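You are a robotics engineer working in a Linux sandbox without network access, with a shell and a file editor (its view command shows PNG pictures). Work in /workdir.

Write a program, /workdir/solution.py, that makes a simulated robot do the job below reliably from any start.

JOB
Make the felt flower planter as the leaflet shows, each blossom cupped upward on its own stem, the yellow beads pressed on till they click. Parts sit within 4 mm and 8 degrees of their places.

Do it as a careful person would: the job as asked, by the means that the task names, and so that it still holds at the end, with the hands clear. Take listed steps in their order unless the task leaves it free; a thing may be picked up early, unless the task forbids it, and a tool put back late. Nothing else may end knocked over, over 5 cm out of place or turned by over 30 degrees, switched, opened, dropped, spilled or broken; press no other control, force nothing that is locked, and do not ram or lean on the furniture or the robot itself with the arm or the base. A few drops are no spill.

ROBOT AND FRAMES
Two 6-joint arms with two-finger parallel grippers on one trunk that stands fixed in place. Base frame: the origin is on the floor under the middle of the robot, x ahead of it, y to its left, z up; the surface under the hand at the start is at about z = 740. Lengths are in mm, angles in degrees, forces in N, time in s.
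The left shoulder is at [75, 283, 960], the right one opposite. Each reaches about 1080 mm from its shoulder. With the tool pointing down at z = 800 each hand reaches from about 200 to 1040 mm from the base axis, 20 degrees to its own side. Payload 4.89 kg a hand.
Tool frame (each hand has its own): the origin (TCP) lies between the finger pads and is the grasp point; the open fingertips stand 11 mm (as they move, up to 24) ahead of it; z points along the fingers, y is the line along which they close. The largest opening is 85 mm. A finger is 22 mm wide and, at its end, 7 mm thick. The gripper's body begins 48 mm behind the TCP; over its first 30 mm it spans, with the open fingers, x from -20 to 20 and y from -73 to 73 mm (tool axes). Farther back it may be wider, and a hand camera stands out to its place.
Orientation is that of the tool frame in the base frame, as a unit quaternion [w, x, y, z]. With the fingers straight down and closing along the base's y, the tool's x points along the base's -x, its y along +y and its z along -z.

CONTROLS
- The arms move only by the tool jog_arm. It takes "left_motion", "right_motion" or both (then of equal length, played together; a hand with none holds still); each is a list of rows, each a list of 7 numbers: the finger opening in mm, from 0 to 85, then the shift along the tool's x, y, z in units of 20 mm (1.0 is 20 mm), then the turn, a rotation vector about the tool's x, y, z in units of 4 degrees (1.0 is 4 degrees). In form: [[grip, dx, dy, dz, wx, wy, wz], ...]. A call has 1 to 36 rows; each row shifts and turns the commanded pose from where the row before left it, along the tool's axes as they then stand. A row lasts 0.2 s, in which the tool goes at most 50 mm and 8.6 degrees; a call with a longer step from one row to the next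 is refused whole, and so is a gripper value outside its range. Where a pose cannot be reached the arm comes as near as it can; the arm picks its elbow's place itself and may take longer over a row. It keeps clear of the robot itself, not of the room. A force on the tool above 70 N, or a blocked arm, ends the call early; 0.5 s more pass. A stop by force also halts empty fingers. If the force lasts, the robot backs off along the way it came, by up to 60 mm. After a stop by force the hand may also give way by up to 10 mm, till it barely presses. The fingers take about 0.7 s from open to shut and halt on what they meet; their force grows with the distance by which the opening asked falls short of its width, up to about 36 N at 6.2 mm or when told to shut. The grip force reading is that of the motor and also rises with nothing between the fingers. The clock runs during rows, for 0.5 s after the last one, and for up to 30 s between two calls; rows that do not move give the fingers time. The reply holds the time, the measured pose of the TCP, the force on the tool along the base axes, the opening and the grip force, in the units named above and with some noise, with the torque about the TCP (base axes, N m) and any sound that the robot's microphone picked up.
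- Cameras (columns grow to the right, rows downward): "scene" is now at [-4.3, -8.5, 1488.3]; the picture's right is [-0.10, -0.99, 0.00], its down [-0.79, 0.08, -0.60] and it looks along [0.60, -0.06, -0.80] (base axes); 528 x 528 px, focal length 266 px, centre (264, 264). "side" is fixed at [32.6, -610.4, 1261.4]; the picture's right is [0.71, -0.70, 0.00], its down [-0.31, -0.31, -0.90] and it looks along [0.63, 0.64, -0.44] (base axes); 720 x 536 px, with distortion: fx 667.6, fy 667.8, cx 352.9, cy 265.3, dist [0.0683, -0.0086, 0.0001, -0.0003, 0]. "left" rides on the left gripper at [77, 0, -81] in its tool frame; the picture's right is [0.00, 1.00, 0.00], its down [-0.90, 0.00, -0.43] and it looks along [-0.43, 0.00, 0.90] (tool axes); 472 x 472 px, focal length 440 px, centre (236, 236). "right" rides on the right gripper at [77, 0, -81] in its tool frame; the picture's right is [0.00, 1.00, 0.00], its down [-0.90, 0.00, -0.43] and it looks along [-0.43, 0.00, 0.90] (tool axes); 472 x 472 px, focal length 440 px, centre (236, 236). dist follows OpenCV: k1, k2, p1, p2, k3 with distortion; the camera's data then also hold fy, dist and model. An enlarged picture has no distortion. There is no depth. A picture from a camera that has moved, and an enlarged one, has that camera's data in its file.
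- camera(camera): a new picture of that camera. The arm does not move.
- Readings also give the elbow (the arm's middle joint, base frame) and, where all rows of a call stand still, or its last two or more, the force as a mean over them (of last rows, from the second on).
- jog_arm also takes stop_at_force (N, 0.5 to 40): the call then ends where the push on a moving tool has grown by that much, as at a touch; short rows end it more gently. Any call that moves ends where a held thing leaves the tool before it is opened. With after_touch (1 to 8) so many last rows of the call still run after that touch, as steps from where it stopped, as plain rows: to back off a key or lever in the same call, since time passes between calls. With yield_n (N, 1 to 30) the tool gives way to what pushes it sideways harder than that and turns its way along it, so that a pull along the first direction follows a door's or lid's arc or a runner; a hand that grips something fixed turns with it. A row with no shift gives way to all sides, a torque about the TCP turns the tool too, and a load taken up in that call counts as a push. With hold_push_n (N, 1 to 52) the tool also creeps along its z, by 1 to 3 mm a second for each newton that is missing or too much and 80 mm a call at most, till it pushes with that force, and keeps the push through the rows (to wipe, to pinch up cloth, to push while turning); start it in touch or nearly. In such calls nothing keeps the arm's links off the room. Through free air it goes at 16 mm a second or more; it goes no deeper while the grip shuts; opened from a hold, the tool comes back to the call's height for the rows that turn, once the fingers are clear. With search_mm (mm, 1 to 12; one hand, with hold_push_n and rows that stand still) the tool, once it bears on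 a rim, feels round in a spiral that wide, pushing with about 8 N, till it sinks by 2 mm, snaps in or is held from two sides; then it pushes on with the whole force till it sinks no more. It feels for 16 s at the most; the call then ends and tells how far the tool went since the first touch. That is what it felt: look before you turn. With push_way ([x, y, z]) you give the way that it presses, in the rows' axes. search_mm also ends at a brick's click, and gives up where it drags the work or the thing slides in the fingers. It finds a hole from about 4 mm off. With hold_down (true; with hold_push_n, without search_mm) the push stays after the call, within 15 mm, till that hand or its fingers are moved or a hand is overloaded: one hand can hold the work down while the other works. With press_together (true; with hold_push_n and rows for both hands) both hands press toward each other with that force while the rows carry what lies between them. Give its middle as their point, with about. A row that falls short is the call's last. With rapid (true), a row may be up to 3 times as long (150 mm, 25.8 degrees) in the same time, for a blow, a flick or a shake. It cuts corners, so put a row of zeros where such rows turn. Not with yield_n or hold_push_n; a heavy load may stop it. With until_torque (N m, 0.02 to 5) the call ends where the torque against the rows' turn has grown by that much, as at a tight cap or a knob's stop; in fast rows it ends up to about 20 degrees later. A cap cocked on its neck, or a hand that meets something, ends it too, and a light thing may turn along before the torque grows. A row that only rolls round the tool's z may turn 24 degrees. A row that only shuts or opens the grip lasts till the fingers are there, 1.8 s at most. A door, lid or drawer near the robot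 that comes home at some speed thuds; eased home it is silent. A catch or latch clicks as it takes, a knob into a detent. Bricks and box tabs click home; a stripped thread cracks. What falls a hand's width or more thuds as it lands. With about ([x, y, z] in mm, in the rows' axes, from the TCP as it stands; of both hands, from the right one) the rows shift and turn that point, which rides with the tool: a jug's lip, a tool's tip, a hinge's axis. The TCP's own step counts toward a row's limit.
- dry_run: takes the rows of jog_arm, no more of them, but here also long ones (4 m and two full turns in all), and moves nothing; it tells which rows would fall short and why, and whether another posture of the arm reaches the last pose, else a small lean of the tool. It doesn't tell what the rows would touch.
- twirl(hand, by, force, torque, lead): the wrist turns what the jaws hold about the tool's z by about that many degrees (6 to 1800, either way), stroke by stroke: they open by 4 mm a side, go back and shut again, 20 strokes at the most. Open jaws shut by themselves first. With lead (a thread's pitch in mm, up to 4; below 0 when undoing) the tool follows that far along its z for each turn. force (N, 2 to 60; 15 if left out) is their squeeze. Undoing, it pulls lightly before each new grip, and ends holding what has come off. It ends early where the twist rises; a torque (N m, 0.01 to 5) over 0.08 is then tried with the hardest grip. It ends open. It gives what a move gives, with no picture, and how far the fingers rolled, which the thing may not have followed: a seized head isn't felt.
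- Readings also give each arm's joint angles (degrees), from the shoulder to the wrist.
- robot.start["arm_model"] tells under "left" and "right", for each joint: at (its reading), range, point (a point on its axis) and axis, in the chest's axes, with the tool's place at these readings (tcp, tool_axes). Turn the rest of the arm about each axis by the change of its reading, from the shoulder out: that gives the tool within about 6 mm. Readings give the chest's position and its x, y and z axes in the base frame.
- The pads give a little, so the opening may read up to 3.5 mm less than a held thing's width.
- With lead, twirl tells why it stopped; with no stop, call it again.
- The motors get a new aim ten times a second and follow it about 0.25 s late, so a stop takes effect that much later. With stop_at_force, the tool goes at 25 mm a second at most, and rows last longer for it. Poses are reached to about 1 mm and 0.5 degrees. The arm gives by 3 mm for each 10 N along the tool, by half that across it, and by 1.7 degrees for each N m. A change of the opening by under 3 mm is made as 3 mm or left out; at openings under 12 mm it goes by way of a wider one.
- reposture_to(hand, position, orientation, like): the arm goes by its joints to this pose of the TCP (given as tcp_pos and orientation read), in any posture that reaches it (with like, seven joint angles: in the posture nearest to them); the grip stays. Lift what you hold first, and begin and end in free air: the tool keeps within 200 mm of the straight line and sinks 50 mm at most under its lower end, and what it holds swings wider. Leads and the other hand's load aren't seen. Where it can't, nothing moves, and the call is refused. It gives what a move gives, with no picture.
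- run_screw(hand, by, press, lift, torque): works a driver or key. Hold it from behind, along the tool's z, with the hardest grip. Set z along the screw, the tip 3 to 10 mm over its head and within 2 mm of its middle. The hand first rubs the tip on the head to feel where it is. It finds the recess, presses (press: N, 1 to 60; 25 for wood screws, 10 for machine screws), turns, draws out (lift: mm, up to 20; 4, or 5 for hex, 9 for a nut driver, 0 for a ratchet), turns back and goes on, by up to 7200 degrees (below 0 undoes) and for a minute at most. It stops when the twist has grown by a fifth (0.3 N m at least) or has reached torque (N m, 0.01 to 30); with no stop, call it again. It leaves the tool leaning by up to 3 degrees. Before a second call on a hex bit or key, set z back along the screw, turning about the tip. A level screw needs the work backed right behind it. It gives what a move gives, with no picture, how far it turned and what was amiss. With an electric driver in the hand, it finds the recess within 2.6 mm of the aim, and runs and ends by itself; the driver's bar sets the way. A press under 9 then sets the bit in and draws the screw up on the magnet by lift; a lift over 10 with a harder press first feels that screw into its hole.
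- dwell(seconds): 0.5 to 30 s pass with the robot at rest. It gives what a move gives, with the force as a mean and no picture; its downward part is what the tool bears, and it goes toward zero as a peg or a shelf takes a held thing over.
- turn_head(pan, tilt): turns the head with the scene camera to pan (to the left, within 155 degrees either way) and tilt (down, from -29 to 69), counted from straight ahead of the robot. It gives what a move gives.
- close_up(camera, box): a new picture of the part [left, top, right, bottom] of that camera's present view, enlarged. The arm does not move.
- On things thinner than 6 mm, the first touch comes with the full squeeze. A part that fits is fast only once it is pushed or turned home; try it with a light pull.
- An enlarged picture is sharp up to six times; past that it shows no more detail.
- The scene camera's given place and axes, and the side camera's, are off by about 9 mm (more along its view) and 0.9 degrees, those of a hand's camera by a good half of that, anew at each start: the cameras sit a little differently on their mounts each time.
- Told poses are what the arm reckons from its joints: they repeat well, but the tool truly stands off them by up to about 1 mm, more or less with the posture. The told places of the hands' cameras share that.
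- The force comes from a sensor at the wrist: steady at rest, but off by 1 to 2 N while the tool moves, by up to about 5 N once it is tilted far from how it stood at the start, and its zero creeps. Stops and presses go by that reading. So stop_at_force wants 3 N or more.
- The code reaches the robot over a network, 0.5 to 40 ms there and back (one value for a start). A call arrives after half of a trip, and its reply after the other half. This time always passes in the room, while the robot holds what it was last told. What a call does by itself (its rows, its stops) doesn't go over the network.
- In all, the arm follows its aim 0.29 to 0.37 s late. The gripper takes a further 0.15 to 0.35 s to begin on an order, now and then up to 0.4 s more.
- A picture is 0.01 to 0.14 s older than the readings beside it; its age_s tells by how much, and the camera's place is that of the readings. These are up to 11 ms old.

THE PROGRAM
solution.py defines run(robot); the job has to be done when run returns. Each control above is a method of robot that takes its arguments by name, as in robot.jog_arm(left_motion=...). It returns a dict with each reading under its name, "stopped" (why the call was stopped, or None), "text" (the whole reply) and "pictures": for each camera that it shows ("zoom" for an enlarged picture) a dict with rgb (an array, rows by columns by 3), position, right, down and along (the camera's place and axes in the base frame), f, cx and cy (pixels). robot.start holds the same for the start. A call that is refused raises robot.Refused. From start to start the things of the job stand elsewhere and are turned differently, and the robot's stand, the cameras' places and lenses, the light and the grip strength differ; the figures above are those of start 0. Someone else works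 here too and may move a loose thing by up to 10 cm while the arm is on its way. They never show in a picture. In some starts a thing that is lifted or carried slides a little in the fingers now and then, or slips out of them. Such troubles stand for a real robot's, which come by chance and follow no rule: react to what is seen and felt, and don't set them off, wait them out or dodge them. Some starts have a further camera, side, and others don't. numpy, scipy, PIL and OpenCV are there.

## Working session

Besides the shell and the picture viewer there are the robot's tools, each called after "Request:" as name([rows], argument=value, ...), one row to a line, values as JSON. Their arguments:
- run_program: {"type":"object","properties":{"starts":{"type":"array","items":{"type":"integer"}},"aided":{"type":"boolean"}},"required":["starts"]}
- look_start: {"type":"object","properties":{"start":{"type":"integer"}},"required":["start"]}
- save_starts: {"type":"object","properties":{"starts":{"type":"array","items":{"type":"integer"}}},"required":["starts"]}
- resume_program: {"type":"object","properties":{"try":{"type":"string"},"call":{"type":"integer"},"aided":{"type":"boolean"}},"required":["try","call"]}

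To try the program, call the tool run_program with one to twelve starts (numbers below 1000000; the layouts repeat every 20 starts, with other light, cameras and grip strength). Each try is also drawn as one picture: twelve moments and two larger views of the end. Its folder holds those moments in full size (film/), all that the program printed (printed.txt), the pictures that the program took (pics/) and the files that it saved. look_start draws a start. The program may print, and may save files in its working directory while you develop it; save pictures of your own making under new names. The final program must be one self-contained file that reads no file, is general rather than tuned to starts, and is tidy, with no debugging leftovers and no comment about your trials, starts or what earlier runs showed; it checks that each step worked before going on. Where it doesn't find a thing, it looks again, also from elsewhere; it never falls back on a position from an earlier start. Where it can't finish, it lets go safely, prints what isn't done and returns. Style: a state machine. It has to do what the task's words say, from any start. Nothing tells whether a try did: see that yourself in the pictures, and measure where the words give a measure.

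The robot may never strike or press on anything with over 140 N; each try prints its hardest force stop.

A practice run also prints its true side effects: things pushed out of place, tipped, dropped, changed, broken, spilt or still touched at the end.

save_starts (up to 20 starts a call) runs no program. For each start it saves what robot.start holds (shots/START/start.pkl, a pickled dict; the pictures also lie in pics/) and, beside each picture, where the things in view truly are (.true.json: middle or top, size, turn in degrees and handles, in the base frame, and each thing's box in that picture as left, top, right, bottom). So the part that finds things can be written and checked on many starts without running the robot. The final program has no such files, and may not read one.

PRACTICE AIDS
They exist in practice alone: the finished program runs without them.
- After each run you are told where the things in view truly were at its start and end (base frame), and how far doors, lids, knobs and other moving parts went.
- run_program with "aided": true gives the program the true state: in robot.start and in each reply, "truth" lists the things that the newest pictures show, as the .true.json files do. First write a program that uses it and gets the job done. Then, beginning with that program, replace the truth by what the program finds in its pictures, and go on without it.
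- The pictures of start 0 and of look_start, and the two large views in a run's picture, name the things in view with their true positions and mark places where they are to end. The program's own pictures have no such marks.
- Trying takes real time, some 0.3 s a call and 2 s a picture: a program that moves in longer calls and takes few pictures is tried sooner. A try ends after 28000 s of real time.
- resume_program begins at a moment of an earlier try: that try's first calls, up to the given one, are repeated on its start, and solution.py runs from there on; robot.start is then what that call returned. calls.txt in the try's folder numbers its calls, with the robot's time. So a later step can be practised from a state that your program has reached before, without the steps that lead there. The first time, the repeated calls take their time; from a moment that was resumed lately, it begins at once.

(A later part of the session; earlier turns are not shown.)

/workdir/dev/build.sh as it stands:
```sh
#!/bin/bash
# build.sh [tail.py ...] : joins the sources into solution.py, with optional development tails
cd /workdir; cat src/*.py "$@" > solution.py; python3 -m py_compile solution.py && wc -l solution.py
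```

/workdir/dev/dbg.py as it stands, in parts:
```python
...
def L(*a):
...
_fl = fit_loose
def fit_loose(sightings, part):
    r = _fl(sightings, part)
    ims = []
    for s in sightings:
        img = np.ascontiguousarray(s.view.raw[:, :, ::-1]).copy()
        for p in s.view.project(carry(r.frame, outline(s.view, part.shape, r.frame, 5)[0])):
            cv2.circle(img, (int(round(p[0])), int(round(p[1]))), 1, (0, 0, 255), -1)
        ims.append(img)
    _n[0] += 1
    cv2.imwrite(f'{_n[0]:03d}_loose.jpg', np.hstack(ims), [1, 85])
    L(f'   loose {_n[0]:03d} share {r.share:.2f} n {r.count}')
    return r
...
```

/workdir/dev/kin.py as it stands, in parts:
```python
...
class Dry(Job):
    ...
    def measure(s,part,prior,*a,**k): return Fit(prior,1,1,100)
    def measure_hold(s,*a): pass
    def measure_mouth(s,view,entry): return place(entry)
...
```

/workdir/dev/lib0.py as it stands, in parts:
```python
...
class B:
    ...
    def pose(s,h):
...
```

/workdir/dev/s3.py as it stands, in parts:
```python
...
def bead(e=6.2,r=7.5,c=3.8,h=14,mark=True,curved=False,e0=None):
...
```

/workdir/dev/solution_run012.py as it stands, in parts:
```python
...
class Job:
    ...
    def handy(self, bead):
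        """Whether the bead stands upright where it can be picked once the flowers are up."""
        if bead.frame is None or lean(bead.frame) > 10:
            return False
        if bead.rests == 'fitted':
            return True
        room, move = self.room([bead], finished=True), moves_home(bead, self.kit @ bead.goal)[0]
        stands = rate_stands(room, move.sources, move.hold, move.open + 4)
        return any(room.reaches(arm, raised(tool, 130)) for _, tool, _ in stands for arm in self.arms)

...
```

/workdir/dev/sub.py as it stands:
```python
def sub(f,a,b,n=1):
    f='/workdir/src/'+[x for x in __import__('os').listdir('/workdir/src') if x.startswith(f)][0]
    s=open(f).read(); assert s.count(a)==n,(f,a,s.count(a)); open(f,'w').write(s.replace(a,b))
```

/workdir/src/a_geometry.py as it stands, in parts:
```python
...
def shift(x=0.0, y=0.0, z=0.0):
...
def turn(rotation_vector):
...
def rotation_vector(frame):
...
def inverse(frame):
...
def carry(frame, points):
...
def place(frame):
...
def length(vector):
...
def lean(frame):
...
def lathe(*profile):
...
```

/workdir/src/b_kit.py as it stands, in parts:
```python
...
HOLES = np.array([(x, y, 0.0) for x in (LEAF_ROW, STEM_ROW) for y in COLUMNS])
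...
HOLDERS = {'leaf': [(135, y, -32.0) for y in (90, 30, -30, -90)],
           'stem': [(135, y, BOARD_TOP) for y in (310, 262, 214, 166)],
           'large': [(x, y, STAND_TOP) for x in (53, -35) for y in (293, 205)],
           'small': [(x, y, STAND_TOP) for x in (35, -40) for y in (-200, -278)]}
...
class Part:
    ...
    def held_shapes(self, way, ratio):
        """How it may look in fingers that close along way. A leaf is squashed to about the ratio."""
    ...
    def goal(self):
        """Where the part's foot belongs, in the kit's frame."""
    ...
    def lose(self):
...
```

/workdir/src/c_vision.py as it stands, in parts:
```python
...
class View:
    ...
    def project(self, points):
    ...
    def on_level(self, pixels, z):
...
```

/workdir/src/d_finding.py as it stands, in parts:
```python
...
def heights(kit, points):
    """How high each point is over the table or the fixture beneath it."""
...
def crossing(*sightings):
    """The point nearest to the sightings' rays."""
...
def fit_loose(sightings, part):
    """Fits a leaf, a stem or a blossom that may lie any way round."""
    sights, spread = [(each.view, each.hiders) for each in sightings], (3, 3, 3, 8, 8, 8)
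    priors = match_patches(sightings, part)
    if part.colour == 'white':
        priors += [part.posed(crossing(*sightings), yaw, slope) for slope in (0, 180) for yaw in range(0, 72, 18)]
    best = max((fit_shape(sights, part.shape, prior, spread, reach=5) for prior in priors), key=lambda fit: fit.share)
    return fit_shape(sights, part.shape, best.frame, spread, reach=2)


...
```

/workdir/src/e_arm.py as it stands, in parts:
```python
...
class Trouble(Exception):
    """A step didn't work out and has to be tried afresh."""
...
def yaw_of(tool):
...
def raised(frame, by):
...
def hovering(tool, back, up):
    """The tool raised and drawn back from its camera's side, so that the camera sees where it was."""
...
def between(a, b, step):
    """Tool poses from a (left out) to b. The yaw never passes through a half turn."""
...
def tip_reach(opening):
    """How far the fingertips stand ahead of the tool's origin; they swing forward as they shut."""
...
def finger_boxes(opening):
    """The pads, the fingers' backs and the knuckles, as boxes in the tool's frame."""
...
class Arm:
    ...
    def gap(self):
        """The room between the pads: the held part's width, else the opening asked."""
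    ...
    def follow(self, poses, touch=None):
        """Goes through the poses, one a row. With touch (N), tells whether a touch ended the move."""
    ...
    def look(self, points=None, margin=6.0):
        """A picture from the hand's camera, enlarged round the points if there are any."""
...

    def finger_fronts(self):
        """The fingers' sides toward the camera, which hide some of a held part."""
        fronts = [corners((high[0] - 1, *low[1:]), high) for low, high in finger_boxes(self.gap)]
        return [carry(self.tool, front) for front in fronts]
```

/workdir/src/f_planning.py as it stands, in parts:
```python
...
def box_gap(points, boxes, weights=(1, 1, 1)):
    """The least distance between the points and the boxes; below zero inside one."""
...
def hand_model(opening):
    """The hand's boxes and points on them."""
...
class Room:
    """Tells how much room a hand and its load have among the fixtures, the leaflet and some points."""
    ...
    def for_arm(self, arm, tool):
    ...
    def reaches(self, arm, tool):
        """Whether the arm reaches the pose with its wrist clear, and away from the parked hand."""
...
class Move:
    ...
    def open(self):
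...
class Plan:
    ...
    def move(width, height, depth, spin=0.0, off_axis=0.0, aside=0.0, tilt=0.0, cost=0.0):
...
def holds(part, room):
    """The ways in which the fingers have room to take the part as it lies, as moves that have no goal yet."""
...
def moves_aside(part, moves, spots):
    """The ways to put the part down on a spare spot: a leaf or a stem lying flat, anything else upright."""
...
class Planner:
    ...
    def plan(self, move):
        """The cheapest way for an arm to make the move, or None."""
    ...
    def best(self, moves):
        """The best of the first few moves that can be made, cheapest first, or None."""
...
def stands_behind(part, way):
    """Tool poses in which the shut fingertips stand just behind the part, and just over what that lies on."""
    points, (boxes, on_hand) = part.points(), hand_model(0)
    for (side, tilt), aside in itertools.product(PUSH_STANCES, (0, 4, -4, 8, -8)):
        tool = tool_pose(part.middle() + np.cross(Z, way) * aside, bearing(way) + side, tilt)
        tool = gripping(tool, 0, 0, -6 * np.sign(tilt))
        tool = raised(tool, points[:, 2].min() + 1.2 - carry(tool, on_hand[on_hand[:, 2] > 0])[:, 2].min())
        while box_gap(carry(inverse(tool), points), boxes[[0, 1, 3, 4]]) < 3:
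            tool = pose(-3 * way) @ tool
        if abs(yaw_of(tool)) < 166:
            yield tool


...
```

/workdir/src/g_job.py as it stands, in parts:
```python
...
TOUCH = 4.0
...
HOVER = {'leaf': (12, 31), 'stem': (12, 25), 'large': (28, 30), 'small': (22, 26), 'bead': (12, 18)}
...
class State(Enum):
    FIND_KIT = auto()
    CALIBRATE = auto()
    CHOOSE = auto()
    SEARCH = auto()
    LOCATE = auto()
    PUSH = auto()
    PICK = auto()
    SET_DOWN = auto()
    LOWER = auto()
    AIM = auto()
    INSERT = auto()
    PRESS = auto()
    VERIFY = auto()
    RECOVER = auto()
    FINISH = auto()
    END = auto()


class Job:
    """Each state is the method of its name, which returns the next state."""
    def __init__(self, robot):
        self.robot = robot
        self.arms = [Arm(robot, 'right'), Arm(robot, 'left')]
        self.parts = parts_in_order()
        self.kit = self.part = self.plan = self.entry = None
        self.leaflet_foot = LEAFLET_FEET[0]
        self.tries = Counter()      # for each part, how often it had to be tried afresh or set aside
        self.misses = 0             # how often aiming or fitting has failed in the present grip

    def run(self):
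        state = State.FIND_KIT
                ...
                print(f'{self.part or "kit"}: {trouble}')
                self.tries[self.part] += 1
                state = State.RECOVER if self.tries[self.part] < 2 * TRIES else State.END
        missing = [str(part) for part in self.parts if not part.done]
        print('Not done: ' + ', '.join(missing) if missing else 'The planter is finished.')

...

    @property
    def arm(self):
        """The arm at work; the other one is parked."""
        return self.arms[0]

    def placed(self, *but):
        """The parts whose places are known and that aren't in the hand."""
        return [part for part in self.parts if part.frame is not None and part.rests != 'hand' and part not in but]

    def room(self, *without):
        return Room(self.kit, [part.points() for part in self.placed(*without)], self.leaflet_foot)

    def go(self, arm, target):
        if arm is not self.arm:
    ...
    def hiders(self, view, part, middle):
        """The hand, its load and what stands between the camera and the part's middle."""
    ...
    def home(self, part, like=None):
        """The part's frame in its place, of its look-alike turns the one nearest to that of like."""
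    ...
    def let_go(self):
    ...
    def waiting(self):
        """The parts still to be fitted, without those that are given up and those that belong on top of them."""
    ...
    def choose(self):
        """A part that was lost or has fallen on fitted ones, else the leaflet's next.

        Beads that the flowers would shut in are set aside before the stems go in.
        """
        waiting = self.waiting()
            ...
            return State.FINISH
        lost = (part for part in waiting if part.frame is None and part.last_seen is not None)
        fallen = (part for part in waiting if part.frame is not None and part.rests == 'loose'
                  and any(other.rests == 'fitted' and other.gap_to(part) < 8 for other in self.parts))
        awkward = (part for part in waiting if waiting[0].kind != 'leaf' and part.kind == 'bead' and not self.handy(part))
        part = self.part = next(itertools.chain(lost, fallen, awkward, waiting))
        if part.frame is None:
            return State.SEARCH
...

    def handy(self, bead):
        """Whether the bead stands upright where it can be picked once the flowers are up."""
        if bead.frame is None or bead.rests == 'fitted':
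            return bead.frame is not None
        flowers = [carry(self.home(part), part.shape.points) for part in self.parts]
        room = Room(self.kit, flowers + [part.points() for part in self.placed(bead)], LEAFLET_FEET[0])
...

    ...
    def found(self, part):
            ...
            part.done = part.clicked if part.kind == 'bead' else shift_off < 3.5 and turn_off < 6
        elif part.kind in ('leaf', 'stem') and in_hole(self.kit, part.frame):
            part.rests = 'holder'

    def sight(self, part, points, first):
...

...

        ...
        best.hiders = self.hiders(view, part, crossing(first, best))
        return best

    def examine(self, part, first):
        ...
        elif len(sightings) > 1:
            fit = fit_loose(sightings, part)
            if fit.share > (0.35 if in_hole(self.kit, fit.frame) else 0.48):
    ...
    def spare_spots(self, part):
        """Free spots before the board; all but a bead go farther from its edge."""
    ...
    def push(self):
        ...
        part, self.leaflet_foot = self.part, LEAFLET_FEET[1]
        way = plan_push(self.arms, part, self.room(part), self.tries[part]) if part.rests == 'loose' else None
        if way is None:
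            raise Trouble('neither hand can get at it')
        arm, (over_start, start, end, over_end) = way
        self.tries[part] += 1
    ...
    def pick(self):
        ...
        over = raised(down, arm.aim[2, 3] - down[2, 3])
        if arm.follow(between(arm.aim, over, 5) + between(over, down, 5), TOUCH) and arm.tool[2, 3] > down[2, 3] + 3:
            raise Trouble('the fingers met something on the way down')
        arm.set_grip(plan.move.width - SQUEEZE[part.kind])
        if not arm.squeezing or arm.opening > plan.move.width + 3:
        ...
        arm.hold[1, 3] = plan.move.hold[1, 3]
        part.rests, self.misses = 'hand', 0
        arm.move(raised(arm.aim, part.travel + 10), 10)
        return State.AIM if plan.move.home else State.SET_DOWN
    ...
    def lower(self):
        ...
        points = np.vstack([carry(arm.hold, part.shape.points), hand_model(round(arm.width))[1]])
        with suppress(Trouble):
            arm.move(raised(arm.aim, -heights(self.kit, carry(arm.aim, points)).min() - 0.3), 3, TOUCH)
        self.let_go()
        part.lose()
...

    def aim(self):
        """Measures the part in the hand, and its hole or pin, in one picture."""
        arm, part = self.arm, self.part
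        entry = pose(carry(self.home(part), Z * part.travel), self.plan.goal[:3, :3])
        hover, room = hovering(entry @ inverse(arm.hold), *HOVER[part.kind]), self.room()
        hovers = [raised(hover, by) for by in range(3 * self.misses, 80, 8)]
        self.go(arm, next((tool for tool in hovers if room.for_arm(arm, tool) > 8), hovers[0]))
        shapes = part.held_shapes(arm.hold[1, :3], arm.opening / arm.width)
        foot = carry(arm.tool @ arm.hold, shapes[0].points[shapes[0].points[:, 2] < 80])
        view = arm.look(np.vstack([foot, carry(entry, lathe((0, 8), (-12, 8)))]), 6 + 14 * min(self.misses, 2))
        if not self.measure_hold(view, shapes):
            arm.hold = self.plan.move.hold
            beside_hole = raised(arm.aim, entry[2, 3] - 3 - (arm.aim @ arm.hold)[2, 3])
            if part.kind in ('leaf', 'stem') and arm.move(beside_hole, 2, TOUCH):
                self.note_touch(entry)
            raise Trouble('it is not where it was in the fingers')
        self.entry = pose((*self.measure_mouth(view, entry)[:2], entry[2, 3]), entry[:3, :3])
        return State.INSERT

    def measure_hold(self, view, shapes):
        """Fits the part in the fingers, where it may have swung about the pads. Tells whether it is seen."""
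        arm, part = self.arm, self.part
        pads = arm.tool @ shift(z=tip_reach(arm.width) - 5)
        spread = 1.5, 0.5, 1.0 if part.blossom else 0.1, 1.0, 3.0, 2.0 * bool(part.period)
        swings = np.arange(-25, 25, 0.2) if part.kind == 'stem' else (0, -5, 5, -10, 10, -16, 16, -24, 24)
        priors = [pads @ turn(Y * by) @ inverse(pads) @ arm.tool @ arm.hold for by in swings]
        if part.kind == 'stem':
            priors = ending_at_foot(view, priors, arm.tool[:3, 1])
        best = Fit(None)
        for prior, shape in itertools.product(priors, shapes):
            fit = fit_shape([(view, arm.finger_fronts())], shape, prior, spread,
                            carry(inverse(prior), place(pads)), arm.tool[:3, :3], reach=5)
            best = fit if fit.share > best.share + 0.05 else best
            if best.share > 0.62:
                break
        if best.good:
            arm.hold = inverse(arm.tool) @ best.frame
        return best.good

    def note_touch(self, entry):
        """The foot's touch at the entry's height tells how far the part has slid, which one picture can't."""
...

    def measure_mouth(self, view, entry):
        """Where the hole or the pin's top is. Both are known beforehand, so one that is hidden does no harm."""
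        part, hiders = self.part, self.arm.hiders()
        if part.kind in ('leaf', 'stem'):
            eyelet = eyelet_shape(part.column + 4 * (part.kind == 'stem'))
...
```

```bash
cd /workdir; f=runs/023_start5/log.txt; n=$(grep -n "blocked" $f | head -1 | cut -d: -f1); sed -n "$((n-22)),$((n+8))p" $f | cut -c1-175 | grep -v -E "CHOOSE|RECOVER|INSERT| AIM "; echo; grep -n -E "plan |!!!|-> True|LAID|PUSH" $f | tail -42 | cut -c1-150; f=runs/023_start3/log.txt; n=$(grep -n "no clear" $f | head -1 | cut -d: -f1); sed -n "$((n-6)),$((n+8))p" $f | cut -c1-175
```

```text
   31.4       l 19  [ 502.8 -149.8  972.2] yaw 0.0 tilt 0.0 open 85.1 gf 0.0 F [-0.1, 0.2, -0.3] 
   34.9       l 12  [ 555.8 -205.3  873.8] yaw 85.1 tilt 0.2 open 85.1 gf 0.1 F [0.0, -0.2, -0.5] 
   37.9       l 10  [ 581.8 -199.9  867.2] yaw 40.0 tilt 24.9 open 85.1 gf 0.0 F [-0.2, 0.2, -0.9] 
   41.2       l 12  [518.2 -80.8 865.1] yaw -0.1 tilt 21.9 open 85.1 gf 0.0 F [0.4, -0.8, -0.1] 
   45.1       l 15  [555.9 -96.1 872.8] yaw -85.1 tilt 0.2 open 85.1 gf 0.0 F [0.2, 0.0, -0.4] 
   45.1    mount [0.8  2.29 3.38] [ 0.6   0.01 -0.31] kit [ 555.19 -149.94  783.35] 0.02273818288327684 rms 0.0774711370268957 [2, 2, 1, 2, 2, 2, 2, 2, 2, 2, 2, 2, 2, 2]
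   45.1 LOCATE leaf of flower 1 cpu 4
   45.1    plan leaf of flower 1: right home False width 4.0 cost 7.3 pick yaw 90 tilt 28 put yaw 90 tilt 62 lean 0->90 foot 188.0
   58.0       l 18  [418.22 539.42 998.86] yaw 0.1 tilt 0.4 open 85.1 gf 0.0 F [-0.2, -1.0, -0.2] 
   61.9       r 16  [689.4 -72.2 868.1] yaw 90.0 tilt 28.1 open 20.5 gf 0.2 F [-1.4, 0.8, -1.4] 
   61.9    fit 012_locate share 0.98 n 165 d [-0.44 -0.43 -0.14] rot [-0.59  0.26  0.41] at [689.95 -60.05 799.87]
   61.9 PICK leaf of flower 1 cpu 13
   65.2       r 13 {'stop_at_force': 4.0} [690.  -73.4 813.4] yaw 90.5 tilt 28.2 open 20.5 gf 0.0 F [-1.9, 1.2, -0.6] 
   66.7       r 1  [690.  -73.4 813.3] yaw 90.5 tilt 28.2 open 2.6 gf 31.8 F [-1.8, 1.2, -0.4] 
   68.0       r 3  [689.8 -73.2 837.6] yaw 90.5 tilt 28.2 open 2.6 gf 31.9 F [-1.7, 1.1, -1.6] 
   68.0 SET_DOWN leaf of flower 1 cpu 13
   72.7       r 20  [ 661.2 -143.2  866.1] yaw 90.0 tilt 61.7 open 2.6 gf 32.0 F [0.1, -0.5, 3.2] 
   72.7    LAID [106.07 -19.38  69.25]
   72.7 LOWER leaf of flower 1 cpu 13
   78.9       r 28 {'stop_at_force': 4.0} [ 661.7 -141.   789.3] yaw 89.9 tilt 61.2 open 2.6 gf 32.1 F [0.0, -0.8, 3.2] ['the right wrist leant on something, up to 36 N', 'har
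   80.2       r 1  [ 661.  -140.6  788.9] yaw 89.5 tilt 61.2 open 16.0 gf 0.1 F [-1.2, -0.5, 3.2] ['the right wrist leant on something, up to 39 N', 'hardest press of base, tr
   81.3       r 4  [ 660.3 -129.3  792.6] yaw 89.6 tilt 61.8 open 16.0 gf 0.2 F [0.6, -0.6, 1.8] ['the right wrist leant on something, up to 45 N', 'hardest press of base, tru
   81.3    !!! Trouble('the right arm was stopped: stopped in row 3 (right hand): the arm was blocked (hand on something outside); the commanded pose is now the measured one')
   82.8       r 4  [ 660.8 -129.4  841.7] yaw 89.6 tilt 61.7 open 16.0 gf 0.0 F [0.9, -0.5, 2.2] ['the right wrist leant on something, up to 9 N', 'hardest press of base, trun
   82.8 SEARCH leaf of flower 1 cpu 13
   88.9       r 27  [ 627.1 -164.6 1016.3] yaw 0.0 tilt 10.0 open 85.1 gf 0.1 F [-2.1, 1.1, -0.5] ['hardest press of base, trunk or arm so far: 39 N', 'stops so far: 1']
   88.9    examine leaf of flower 1 [ 667.23 -155.52  749.51] area 376
   92.0       r 12  [ 650.6 -135.7  929.6] yaw -75.0 tilt 0.2 open 85.1 gf 0.0 F [-0.9, 0.7, 0.6] ['hardest press of base, trunk or arm so far: 39 N', 'stops so far: 1']

374:  545.0    -> True [ 419.93 -109.92  747.78] axis [0. 0. 1.]
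377:  545.0    plan short stem of flower 1: left home False width 16.0 cost 9.6 pick yaw 90 tilt 62 put yaw -90 tilt 28 lean 0->90 foot 188.0
388:  586.4    LAID [ 53.77 -28.77  26.24]
402:  607.8    -> True [ 616.23 -175.91  756.33] axis [0.04 1.   0.06]
405:  607.8    no plan for short stem of flower 1
406:  607.8 PUSH short stem of flower 1 cpu 99
428:  666.1    -> True [ 604.45 -278.55  756.23] axis [0.28 0.96 0.05]
431:  666.1    plan short stem of flower 1: right home False width 8.0 cost 11.9 pick yaw 74 tilt 0 put yaw 90 tilt 0 lean 87->87 foot 188.0
452:  701.4    -> True [ 374.69 -390.4   747.33] axis [0.01 1.   0.04]
455:  701.4    plan short stem of flower 1: right home True width 16.0 cost 8.9 pick yaw 89 tilt 62 put yaw 76 tilt 25 lean 87->0 foot 188.0
478:  737.0    plan short stem of flower 3: right home False width 16.0 cost 9.4 pick yaw -90 tilt 52 put yaw 90 tilt 38 lean 0->90 foot 188.0
487:  773.5    LAID [52.9  11.38 26.28]
501:  795.6    -> True [ 607.35 -140.4   756.38] axis [-0.01 -1.    0.04]
504:  795.6    no plan for short stem of flower 3
505:  795.6 PUSH short stem of flower 3 cpu 144
520:  839.5    -> True [ 605.98 -143.18  756.22] axis [ 0.   -1.    0.05]
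523:  839.5    no plan for short stem of flower 3
524:  839.5 PUSH short stem of flower 3 cpu 161
539:  881.1    -> True [ 605.38 -145.13  756.74] axis [ 0.02 -1.    0.06]
542:  881.1    no plan for short stem of flower 3
543:  881.1 PUSH short stem of flower 3 cpu 176
558:  924.8    -> True [ 605.95 -105.72  756.47] axis [ 0.01 -1.    0.06]
561:  924.8    no plan for short stem of flower 3
562:  924.8 PUSH short stem of flower 3 cpu 195
576:  969.0    -> True [615.98  -2.47 756.23] axis [-0.25 -0.97  0.05]
579:  969.0    plan short stem of flower 3: left home False width 8.0 cost 11.9 pick yaw -105 tilt 0 put yaw -90 tilt 0 lean 87->87 foot 188.0
601: 1009.0    -> True [375.3   11.02 747.32] axis [-0.01 -1.    0.06]
604: 1009.0    plan short stem of flower 3: right home True width 16.0 cost 10.1 pick yaw -90 tilt 62 put yaw -93 tilt 25 lean 87->0 foot 188.0
628: 1046.5    plan long stem of flower 2: left home False width 16.0 cost 8.1 pick yaw 90 tilt 62 put yaw 90 tilt 28 lean 0->90 foot 188.0
638: 1082.0    LAID [-51.95  61.9   85.35]
651: 1105.5    -> True [504.75 -91.58 756.01] axis [ 0.01 -1.    0.04]
654: 1105.5    no plan for long stem of flower 2
655: 1105.5 PUSH long stem of flower 2 cpu 244
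670: 1150.8    -> True [499.64 -47.63 755.92] axis [ 0.11 -0.99  0.03]
673: 1150.8    plan long stem of flower 2: left home False width 8.0 cost 12.1 pick yaw -83 tilt 0 put yaw -90 tilt 0 lean 88->88 foot 188.0
694: 1187.1    -> True [375.1    9.46 747.19] axis [-0.01 -1.    0.04]
697: 1187.1    plan long stem of flower 2: left home True width 16.0 cost 8.7 pick yaw -91 tilt 62 put yaw -91 tilt 26 lean 88->0 foot 188.0
721: 1220.0    plan long stem of flower 4: left home True width 16.0 cost 3.9 pick yaw 15 tilt 0 put yaw 15 tilt 0 lean 0->0 foot 188.0
724: 1224.1    !!! Trouble('it is not where it was')
777: 1342.0    !!! Trouble('it is nowhere to be seen')
788: 1357.4    -> True [696.05  68.16 820.51] axis [0.05 0.04 1.  ]
791: 1357.4    plan long stem of flower 4: right home True width 16.0 cost 4.1 pick yaw 74 tilt 3 put yaw 75 tilt 0 lean 3->0 foot 188.0
   73.6 LOWER leaf of flower 1 cpu 13
   78.9       r 28 {'stop_at_force': 4.0} [ 761.9 -100.6  803.4] yaw -90.4 tilt 48.1 open 2.4 gf 37.1 F [-1.3, 1.3, 2.1] ["stopped in row 24 (right hand): the force on the too
   80.1       r 1  [ 761.8 -100.6  803.4] yaw -90.4 tilt 48.1 open 16.0 gf 0.0 F [-1.2, 2.1, 1.7] 
   81.5       r 4  [761.4 -63.7 837.5] yaw -90.4 tilt 48.0 open 16.0 gf 0.1 F [-1.7, 2.1, 1.0] 
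   81.5 CHOOSE leaf of flower 1 cpu 13
   81.5 SEARCH leaf of flower 1 cpu 13
   81.5    !!! Trouble('the right arm has no clear way')
   81.5 RECOVER leaf of flower 1 cpu 13
   83.9       r 4  [761.2 -64.  886.9] yaw -90.4 tilt 48.0 open 84.8 gf 0.0 F [-2.0, 2.3, 0.1] 
   83.9 CHOOSE leaf of flower 1 cpu 13
   83.9 SEARCH leaf of flower 1 cpu 13
   88.3       r 19  [ 722.  -126.  1018.7] yaw -0.1 tilt 9.9 open 84.8 gf 0.1 F [-0.3, -0.3, 0.3] 
   88.3    examine leaf of flower 1 [ 767.3  -115.48  748.98] area 338
   91.4       r 12  [ 747.5 -142.6  931.6] yaw 75.0 tilt 0.4 open 84.8 gf 0.0 F [-0.9, 0.8, 0.9] 
   94.6       r 12  [ 724.5 -117.2  895.8] yaw -0.3 tilt 5.0 open 84.8 gf 0.0 F [-0.4, 0.1, -0.3] 
```

```bash
cd /workdir; f=runs/023_start5/log.txt; sed -n '505,512p;524,531p;543,550p;721,760p' $f | cut -c1-150 | sed "s/\['hardest.*//" | grep -v -E "CHOOSE|RECOVER|INSERT| AIM "
```

```text
  795.6 PUSH short stem of flower 3 cpu 144
  814.4       r 1  [ 660.2 -138.6  871.1] yaw -0.0 tilt 32.0 open 0.0 gf 30.8 F [-1.5, -0.6, -0.3] 
  815.7       r 3  [651.9 -74.6 828.7] yaw -0.0 tilt 30.1 open 0.0 gf 30.8 F [-1.5, -1.1, -0.6] 
  818.8       r 12 {'stop_at_force': 4.0} [622.3 -74.8 776.6] yaw 0.0 tilt 30.1 open 0.0 gf 31.1 F [-1.1, -0.4, 0.0] 
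  822.2       r 29 {'stop_at_force': 8.0} [ 623.  -135.5  777.8] yaw -0.0 tilt 30.1 open 0.0 gf 30.2 F [-0.7, -0.2, -0.3] 
  824.3       r 7  [ 652.6 -130.3  829. ] yaw 0.0 tilt 30.1 open 0.0 gf 31.0 F [-1.6, -0.9, -0.8] 
  824.3 SEARCH short stem of flower 3 cpu 150
  839.5 PUSH short stem of flower 3 cpu 161
  856.6       r 1  [ 654.  -155.7  899.7] yaw -0.1 tilt 32.0 open 0.0 gf 27.3 F [-1.8, -0.1, 0.3] 
  858.1       r 4  [650.6 -80.  828.6] yaw -0.1 tilt 30.2 open 0.0 gf 28.3 F [-1.3, -1.2, 0.0] 
  861.2       r 12 {'stop_at_force': 4.0} [620.9 -80.  776.7] yaw -0.1 tilt 30.1 open 0.0 gf 27.8 F [-1.2, 0.0, 0.0] 
  864.3       r 29 {'stop_at_force': 8.0} [ 621.7 -132.1  778. ] yaw -0.1 tilt 30.2 open 0.0 gf 28.0 F [-0.1, -1.9, 2.1] 
  866.4       r 7  [ 650.9 -126.2  829. ] yaw -0.1 tilt 30.1 open 0.0 gf 27.7 F [-1.4, -0.3, -0.9] 
  866.4 SEARCH short stem of flower 3 cpu 165
  881.1 PUSH short stem of flower 3 cpu 176
  900.3       r 1  [ 651.9 -163.8  909.1] yaw 0.2 tilt 32.0 open 0.0 gf 29.4 F [-1.6, -0.8, -0.6] 
  902.2       r 6  [ 613.5 -217.5  834.2] yaw 0.1 tilt 0.3 open 0.0 gf 28.7 F [-0.3, -1.5, 1.1] 
  905.3       r 12 {'stop_at_force': 4.0} [ 613.5 -217.2  774.3] yaw 0.1 tilt 0.3 open 0.0 gf 29.2 F [0.0, -0.7, -0.2] 
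  907.9       r 10 {'stop_at_force': 8.0} [ 613.7 -170.1  774.6] yaw 0.1 tilt 0.2 open 0.0 gf 28.7 F [-0.2, -0.9, 0.4] 
  910.0       r 7  [ 613.3 -175.1  834.5] yaw 0.1 tilt 0.3 open 0.0 gf 29.4 F [-0.8, -1.4, 0.0] 
  910.0 SEARCH short stem of flower 3 cpu 183
 1220.0    plan long stem of flower 4: left home True width 16.0 cost 3.9 pick yaw 15 tilt 0 put yaw 15 tilt 0 lean 0->0 foot 188.0
 1224.1       l 11  [690.27  63.37 932.46] yaw 14.9 tilt 0.0 open 27.5 gf 0.0 F [-0.3, -0.4, 0.2] 
 1224.1    fit 291_locate share 0.53 n 273 d [ 2.3   0.65 -0.12] rot [-2.12  1.56 -0.  ] at [694.8   67.41 827.31]
 1224.1    !!! Trouble('it is not where it was')
 1225.6       l 4  [690.76  63.07 982.26] yaw 14.9 tilt 0.2 open 27.5 gf 0.0 F [-0.1, -0.4, -0.5] 
 1225.6 SEARCH long stem of flower 4 cpu 258
 1227.3       l 5  [ 651.57   63.75 1025.26] yaw 0.0 tilt 10.0 open 84.8 gf 0.0 F [0.2, 0.2, -0.8] 
 1227.3    examine long stem of flower 4 [750.82  72.46 740.51] area 622
 1230.4       l 12  [722.73  44.7  928.06] yaw 75.1 tilt 0.2 open 84.8 gf 0.1 F [-0.2, -0.3, 0.5] 
 1233.5       l 12  [659.17  68.03 997.76] yaw -0.1 tilt 4.8 open 84.8 gf 0.1 F [-0.1, -0.3, -0.5] 
 1236.5       l 11  [ 691.43   95.47 1000.46] yaw -75.0 tilt 0.1 open 84.8 gf 0.1 F [-0.4, -0.3, 0.1] 
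 1236.5    loose 299 share 0.17 n 576
 1236.5    -> False
 1241.0       l 12  [ 556.06  109.34 1025.16] yaw 0.0 tilt 10.0 open 84.8 gf 0.0 F [0.3, -0.1, -0.3] 
 1241.0    examine long stem of flower 4 [786.1   51.31 740.51] area 1021
 1243.7       l 10  [732.81  36.28 928.86] yaw 54.9 tilt 0.1 open 84.8 gf 0.0 F [-0.4, 0.0, 0.4] 
 1246.2       l 9  [657.68  69.64 993.66] yaw -0.1 tilt 5.0 open 84.8 gf 0.1 F [-0.1, -0.3, -0.7] 
 1249.1       l 11  [690.23  96.87 996.86] yaw -75.2 tilt 0.1 open 84.8 gf 0.1 F [-0.9, -0.4, -0.2] 
 1249.1    loose 305 share 0.25 n 487
 1249.1    -> False
 1253.7       l 12  [ 575.7  -120.8  1025.26] yaw -0.1 tilt 10.0 open 84.8 gf 0.1 F [-0.3, 0.3, 0.0] 
 1256.2       l 9  [ 376.66  109.7  1025.86] yaw -0.1 tilt 9.9 open 84.8 gf 0.0 F [-0.3, -0.5, -0.5] 
 1258.7       l 9  [ 556.    329.64 1026.66] yaw -0.1 tilt 10.0 open 84.8 gf 0.0 F [-0.4, -0.4, -0.3] 
 1262.2       l 14  [ 375.4  -120.6  1025.26] yaw -0.1 tilt 10.0 open 84.8 gf 0.1 F [-0.2, 0.4, -0.2] 
 1266.5       l 18  [ 419.32  540.41 1000.86] yaw -0.0 tilt 0.2 open 84.8 gf 0.1 F [-0.3, -0.5, 0.2] 
 1268.6       r 7  [ 580.4 -366.4 1017. ] yaw 0.1 tilt 9.9 open 85.1 gf 0.1 F [-1.1, -1.2, 0.0] 
 1270.7       r 7  [ 379.5 -365.5 1016.8] yaw 0.1 tilt 9.9 open 85.1 gf 0.1 F [-1.2, -2.2, -0.3] 
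 1273.2       r 9  [ 558.7 -596.4 1015.9] yaw 0.1 tilt 10.0 open 85.1 gf 0.1 F [-1.6, -1.0, 0.1] 
 1275.1       r 6  [ 379.3 -595.2 1017.4] yaw 0.1 tilt 9.9 open 85.1 gf 0.1 F [-1.2, -1.2, -0.6] 
 1279.6       r 19  [ 688.2   51.8 1017.6] yaw 90.2 tilt 15.3 open 85.1 gf 0.0 F [-0.1, -1.4, 1.2] 
 1279.6    examine long stem of flower 4 [699.89  97.92 765.51] area 478
 1281.4       r 5  [691.2  63.1 946.2] yaw 74.8 tilt 0.1 open 85.1 gf 0.0 F [-0.9, -1.5, -0.2] 
 1284.3       r 11  [665.9  86.6 943.5] yaw -0.1 tilt 4.8 open 85.1 gf 0.0 F [-0.4, -1.3, 0.1] 
 1287.2       r 11  [694.5  92.6 989.8] yaw -75.2 tilt 0.1 open 85.1 gf 0.1 F [-0.5, -1.9, -0.8] 
 1294.0       r 30  [705.4  62.4 990.8] yaw 150.0 tilt 5.0 open 85.1 gf 0.1 F [-0.1, -0.2, 0.4] 
 1294.0    loose 320 share 0.25 n 503
 1294.0    -> False
 1298.4       r 11  [ 592.6   98.1 1018.6] yaw 90.2 tilt 15.1 open 85.1 gf 0.1 F [-0.3, -2.2, 0.7] 
```

```bash
cd /workdir; python3 - <<'EOF'
import cv2,numpy as np
d='runs/023_start5/'
ims=[cv2.imread(d+f) for f in ('299_loose.jpg','305_loose.jpg','320_loose.jpg')]
cv2.imwrite('dev/m.png',np.vstack([cv2.resize(i,(1260,420)) for i in ims]))
EOF
sed -n '760,792p' runs/023_start5/log.txt | grep -E "examine|loose|->" | cut -c1-120
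```

```text
 1298.4    examine long stem of flower 4 [744.55  80.89 740.51] area 711
 1306.5    loose 326 share 0.35 n 548
 1306.5    -> False
 1348.2    examine long stem of flower 4 [747.43  72.31 740.51] area 677
 1357.4    loose 342 share 0.78 n 460
 1357.4    -> True [696.05  68.16 820.51] axis [0.05 0.04 1.  ]
 1357.4    plan long stem of flower 4: right home True width 16.0 cost 4.1 pick yaw 74 tilt 3 put yaw 75 tilt 0 lean 3->
```

View /workdir/dev/m.png

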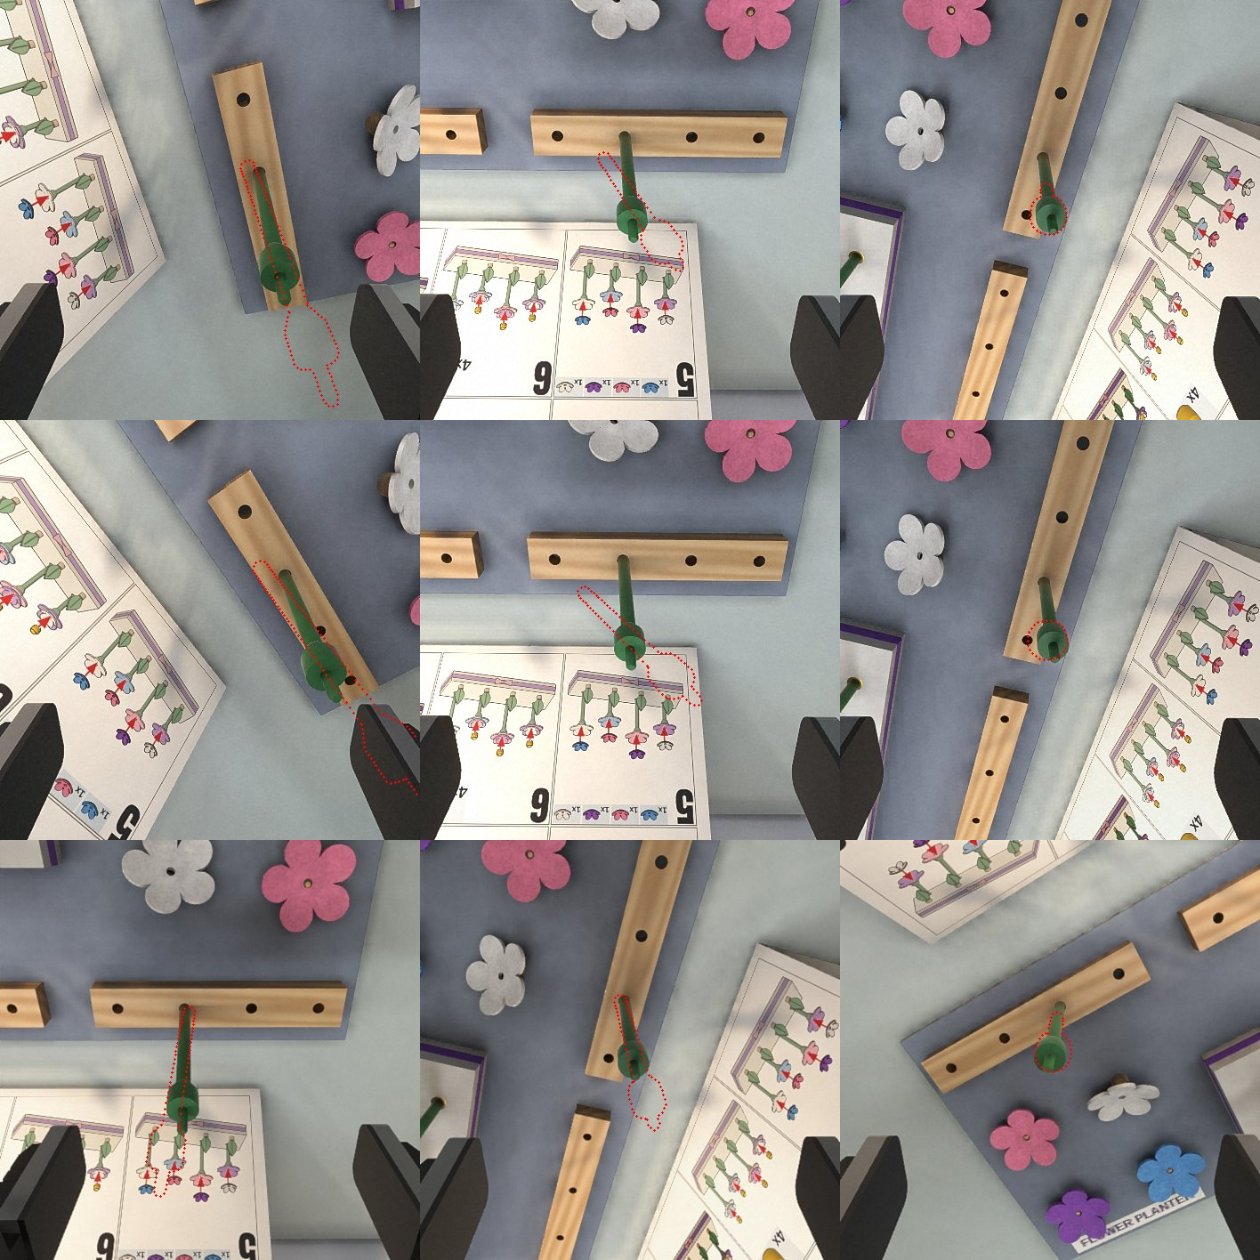

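```bash
cd /workdir; cat > /tmp/e3.py <<'EOF'
exec(open('/workdir/dev/sub.py').read())
# beads first
sub('g',"""        \"\"\"A part that was lost or has fallen on fitted ones, else the leaflet's next.
""","""        \"\"\"A part whose place isn't known or that has fallen on fitted ones, else the leaflet's next.
""")
sub('g',"lost = (part for part in waiting if part.frame is None and part.last_seen is not None)","lost = (part for part in waiting if part.frame is None)")
sub('g',"""        awkward = (part for part in waiting if waiting[0].kind != 'leaf' and part.kind == 'bead' and not self.handy(part))
""","""        awkward = (part for part in waiting
                   if waiting[0].kind != 'leaf' and part.kind == 'bead' and not self.handy(part))
""")
sub('g',"""        if bead.frame is None or bead.rests == 'fitted':
            return bead.frame is not None
""","""        if bead.rests == 'fitted':
            return True
""")
# felt obstacles
sub('g',"""        self.misses = 0             # how often aiming or fitting has failed in the present grip
""","""        self.misses = 0             # how often aiming or fitting has failed in the present grip
        self.felt = []              # where the fingertips met something unforeseen
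""")
sub('g',"return Room(self.kit, [part.points() for part in self.placed(*without)], self.leaflet_foot)","return Room(self.kit, [part.points() for part in self.placed(*without)] + self.felt, self.leaflet_foot)")
sub('g',"""arm.tool[2, 3] > down[2, 3] + 3:
""","""arm.tool[2, 3] > down[2, 3] + 3:
            self.felt.append(arm.fingertips())
""")
sub('g',"""        part.rests, self.misses = 'hand', 0
""","""        part.rests, self.misses, self.felt = 'hand', 0, []
""")
sub('g',"""if part.rests == 'loose' else None
        if way is None:
""","""if part.rests == 'loose' else None
        self.felt = []
        if way is None:
""")
sub('e',"""    def finger_fronts(self):""","""    def fingertips(self):
        \"\"\"Points on the fingers' ends.\"\"\"
        across, along = np.add(self.gap / 2, (1, 7)), np.linspace(-10, 10, 3)
        return carry(self.tool, list(itertools.product(along, np.r_[across, -across], [tip_reach(self.gap)])))

    def finger_fronts(self):""")
# feel
s=open('/workdir/src/g_job.py').read()
i=s.index('    def aim(self):'); k=s.index('    def measure_hold(self')
s=s[:i]+'''    def aim(self):
        """Holds the part over its hole or pin, and measures both."""
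        arm, part = self.arm, self.part
        self.entry = pose(carry(self.home(part), Z * part.travel), self.plan.goal[:3, :3])
        hover, room = hovering(self.entry @ inverse(arm.hold), *HOVER[part.kind]), self.room()
        hovers = [raised(hover, by) for by in range(3 * self.misses, 80, 8)]
        self.go(arm, next((tool for tool in hovers if room.for_arm(arm, tool) > 8), hovers[0]))
        view = self.measure_load()
        if part.pegged and (view is None or self.misses or lean(arm.tool) < 160):
            return State.FEEL
        if view is None:
            raise Trouble('it is not where it was in the fingers')
        return State.INSERT

    def feel(self):
        """Measures again with the part's foot resting beside its hole: one picture can't tell a swing from a slide."""
        arm = self.arm
        way = place(hovering(pose(place(self.entry), arm.aim[:3, :3]), 12, 0)) - place(arm.aim @ arm.hold)
        arm.move(pose(way * (1, 1, 0)) @ arm.aim)
        if not arm.move(raised(arm.aim, way[2] - 8), 2, TOUCH):
            raise Trouble('its foot has not met the planter')
        self.note_touch()
        view = self.measure_load()
        if view is None:
            raise Trouble('it is not where it was in the fingers')
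        frame = arm.tool @ arm.hold
        arm.hold = inverse(arm.tool) @ pose(view.on_level(view.project(place(frame)), self.entry[2, 3]), frame[:3, :3])
        arm.move(raised(arm.aim, 12))
        return State.INSERT

    def note_touch(self):
        """The foot's touch at the entry's height tells how far the part has slid."""
        hold = self.plan.move.hold
        self.arm.hold = hold @ shift(z=self.entry[2, 3] - (self.arm.tool @ hold)[2, 3])

    def measure_load(self):
        """Measures the part in the hand, and its hole or pin, in one picture. Returns that, if it shows the part."""
        arm = self.arm
        shapes = self.part.held_shapes(arm.hold[1, :3], arm.opening / arm.width)
        foot = carry(arm.tool @ arm.hold, shapes[0].points[shapes[0].points[:, 2] < 80])
        view = arm.look(np.vstack([foot, carry(self.entry, lathe((0, 8), (-12, 8)))]), 6 + 14 * min(self.misses, 2))
        fit = self.fit_held(view, shapes)
        if not fit.good:
            arm.hold = self.plan.move.hold
            return None
        arm.hold = inverse(arm.tool) @ fit.frame
        self.entry[:2, 3] = self.find_mouth(view)[:2]
        return view

'''+s[k:]
i=s.index('    def note_touch(self, entry):'); k=s.index('    def measure_mouth(self')
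s=s[:i]+s[k:]
open('/workdir/src/g_job.py','w').write(s)
sub('g',"""    def measure_hold(self, view, shapes):
        \"\"\"Fits the part in the fingers, where it may have swung about the pads. Tells whether it is seen.\"\"\"
""","""    def fit_held(self, view, shapes):
        \"\"\"Fits the part in the fingers, where it may have swung about the pads.\"\"\"
""")
sub('g',"""        if best.good:
            arm.hold = inverse(arm.tool) @ best.frame
        return best.good
""","""        return best
""")
sub('g',"""    def measure_mouth(self, view, entry):""","""    def find_mouth(self, view):""")
sub('g',"""        part, hiders = self.part, self.arm.hiders()
        if part.kind in ('leaf', 'stem'):""","""        part, entry, hiders = self.part, self.entry, self.arm.hiders()
        if part.kind in ('leaf', 'stem'):""")
sub('g',"self.note_touch(entry)","self.note_touch()")
sub('g',"    AIM = auto()\n","    AIM = auto()\n    FEEL = auto()\n")
for f in 'fg':
    f='/workdir/src/'+[x for x in __import__('os').listdir('/workdir/src') if x.startswith(f)][0]
    s=open(f).read().replace("part.kind in ('leaf', 'stem')","part.pegged"); open(f,'w').write(s)
sub('b',"""    @property
    def colour(self):""","""    @property
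    def pegged(self):
        \"\"\"Whether its foot goes into a hole.\"\"\"
        return self.kind in ('leaf', 'stem')

    @property
    def colour(self):""")
# lower
sub('g',"""        with suppress(Trouble):
            arm.move(raised(arm.aim, -heights(self.kit, carry(arm.aim, points)).min() - 0.3), 3, TOUCH)
""","""        room, resting = self.room(), raised(arm.aim, -heights(self.kit, carry(arm.aim, points)).min() - 0.3)
        with suppress(Trouble):
            arm.follow(list(itertools.takewhile(lambda tool: room.reaches(arm, tool), between(arm.aim, resting, 3)))
                       or [arm.aim], TOUCH)
""")
# push contact
sub('f',"""        while box_gap(carry(inverse(tool), points), boxes[[0, 1, 3, 4]]) < 3:
            tool = pose(-3 * way) @ tool
        if abs(yaw_of(tool)) < 166:
            yield tool
""","""        while gap(tool) < 3:
            tool = pose(-3 * way) @ tool
        if abs(yaw_of(tool)) < 166 and gap(pose(12 * way) @ tool) < -1.5:
            yield tool
""")
sub('f',"""    points, (boxes, on_hand) = part.points(), hand_model(0)
""","""    def gap(tool):
        return box_gap(carry(inverse(tool), points), fingers)

    points, fingers, on_hand = part.points(), finger_boxes(0), hand_model(0)[1]
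""")
# standing priors
sub('d',"def fit_loose(sightings, part):","def fit_loose(sightings, kit, part):")
sub('d',"""    if part.colour == 'white':
        priors +=""","""    if part.pegged:
        holes = [kit @ pose(foot) for foot in [*HOLDERS['leaf'], *HOLDERS['stem'], *(HOLES - Z * part.travel)]]
        priors += sorted(holes, key=lambda frame: length((place(frame) - crossing(*sightings))[:2]))[:2]
    if part.colour == 'white':
        priors +=""")
sub('g',"fit_loose(sightings, part)","fit_loose(sightings, self.kit, part)")
EOF
python3 /tmp/e3.py; sed -i 's/def fit_loose(sightings, part):/def fit_loose(sightings, kit, part):/; s/r = _fl(sightings, part)/r = _fl(sightings, kit, part)/' dev/dbg.py
sed -i 's/    def measure_hold(s,\*a): pass/    def measure_load(s): return 1\n    def feel(s): return State.INSERT/; /def measure_mouth/d' dev/kin.py
cat >> dev/dbg.py <<'EOF'
_nt = Job.feel
def _fl2(self):
    before = self.arm.hold.copy()
    r = _nt(self)
    L('   felt: foot moved by', self.arm.tool[:3, :3] @ (place(self.arm.hold) - place(before)), 'turned', rotation_vector(self.arm.hold @ inverse(before)))
    return r
Job.feel = _fl2
EOF
cat > dev/t9.py <<'EOF'
KEEP = False
# lays every leaf and two stems on spare spots first
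_laid = set()
_options = Job.options
def _opt(self, part, room):
    if part in _laid or self.parts.index(part) > 5:
        yield from _options(self, part, room)
        return
    yield moves_aside(part, holds(part, room), self.spare_spots(part))
Job.options = _opt
_lower = Job.lower
def _low(self):
    if self.part not in _laid and self.part.kind == 'leaf' and self.parts.index(self.part) != 3:
        # lets it fall from a little higher, rolled, so that it lies flat
        self.arm.move(raised(self.arm.aim, 22))
        self.arm.move(turn(Z * 0) @ pose(place(self.arm.aim)) @ turn((self.arm.aim @ self.arm.hold)[:3, 2] * 32) @ pose(axes=self.arm.aim[:3, :3]))
        self.let_go(); self.part.lose(); self.arm.move(self.arm.aim @ shift(z=-50), 15); _laid.add(self.part)
        return State.CHOOSE
    _laid.add(self.part)
    return _lower(self)
Job.lower = _low
def STOP(job, name): return name == 'choose' and all(p.done for p in job.parts[:6])
EOF
dev/build.sh dev/dbg.py dev/t9.py; python3 dev/undefined.py | grep -v "attrs read"; cd dev; timeout 200 python3 kin.py 3
```

```text
2240 solution.py
undefined {}
once ['__post_init__', 'finish', 'find_kit', '__str__', 'insert', 'verify', 'os']
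attrs never read set()
long [361, 796, 1188, 1273, 1365, 2127, 2128, 2131, 2145, 2152, 2153, 2159, 2169, 2170, 2171, 2209, 2216, 2234]
start 3 [ 655.  -100.   783.3]
leaf of flower 1: the fingers closed to 3.7 mm
leaf of flower 1: the fingers closed to 3.7 mm
leaf of flower 1: the fingers closed to 3.7 mm
leaf of flower 2: the fingers closed to 3.7 mm
leaf of flower 2: the fingers closed to 3.7 mm
leaf of flower 2: the fingers closed to 3.7 mm
leaf of flower 3: the fingers closed to 3.7 mm
leaf of flower 3: the fingers closed to 3.7 mm
leaf of flower 3: the fingers closed to 3.7 mm
leaf of flower 4: the fingers closed to 3.7 mm
leaf of flower 4: the fingers closed to 3.7 mm
leaf of flower 4: the fingers closed to 3.7 mm
short stem of flower 1: the fingers closed to 15.7 mm
short stem of flower 1: the fingers closed to 15.7 mm
short stem of flower 1: the fingers closed to 15.7 mm
short stem of flower 3: the fingers closed to 15.7 mm
short stem of flower 3: the fingers closed to 15.7 mm
short stem of flower 3: the fingers closed to 15.7 mm
long stem of flower 2: the fingers closed to 15.7 mm
long stem of flower 2: the fingers closed to 15.7 mm
long stem of flower 2: the fingers closed to 15.7 mm
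   long stem of flower 4: left cpu 1.4 tilt 14 yaw 60 put 60 home True foot 188.0
long stem of flower 4: the fingers closed to 15.7 mm
   long stem of flower 4: left cpu 1.4 tilt 14 yaw 60 put 60 home True foot 188.0
long stem of flower 4: the fingers closed to 15.7 mm
   long stem of flower 4: left cpu 1.3 tilt 14 yaw 60 put 60 home True foot 188.0
long stem of flower 4: the fingers closed to 15.7 mm
Not done: leaf of flower 1, leaf of flower 2, leaf of flower 3, leaf of flower 4, short stem of flower 1, short stem of flower 3, long stem of flower 2, long stem of flower 4, large purple blossom of flower 1, large blue blossom of flower 3, large pink blossom of flower 2, large white blossom of flower 4, small white blossom of flower 1, small pink blossom of flower 3, small purple blossom of flower 2, small blue blossom of flower 4, bead of flower 1, bead of flower 3, bead of flower 2, bead of flower 4
   time 177 cpu 13
```

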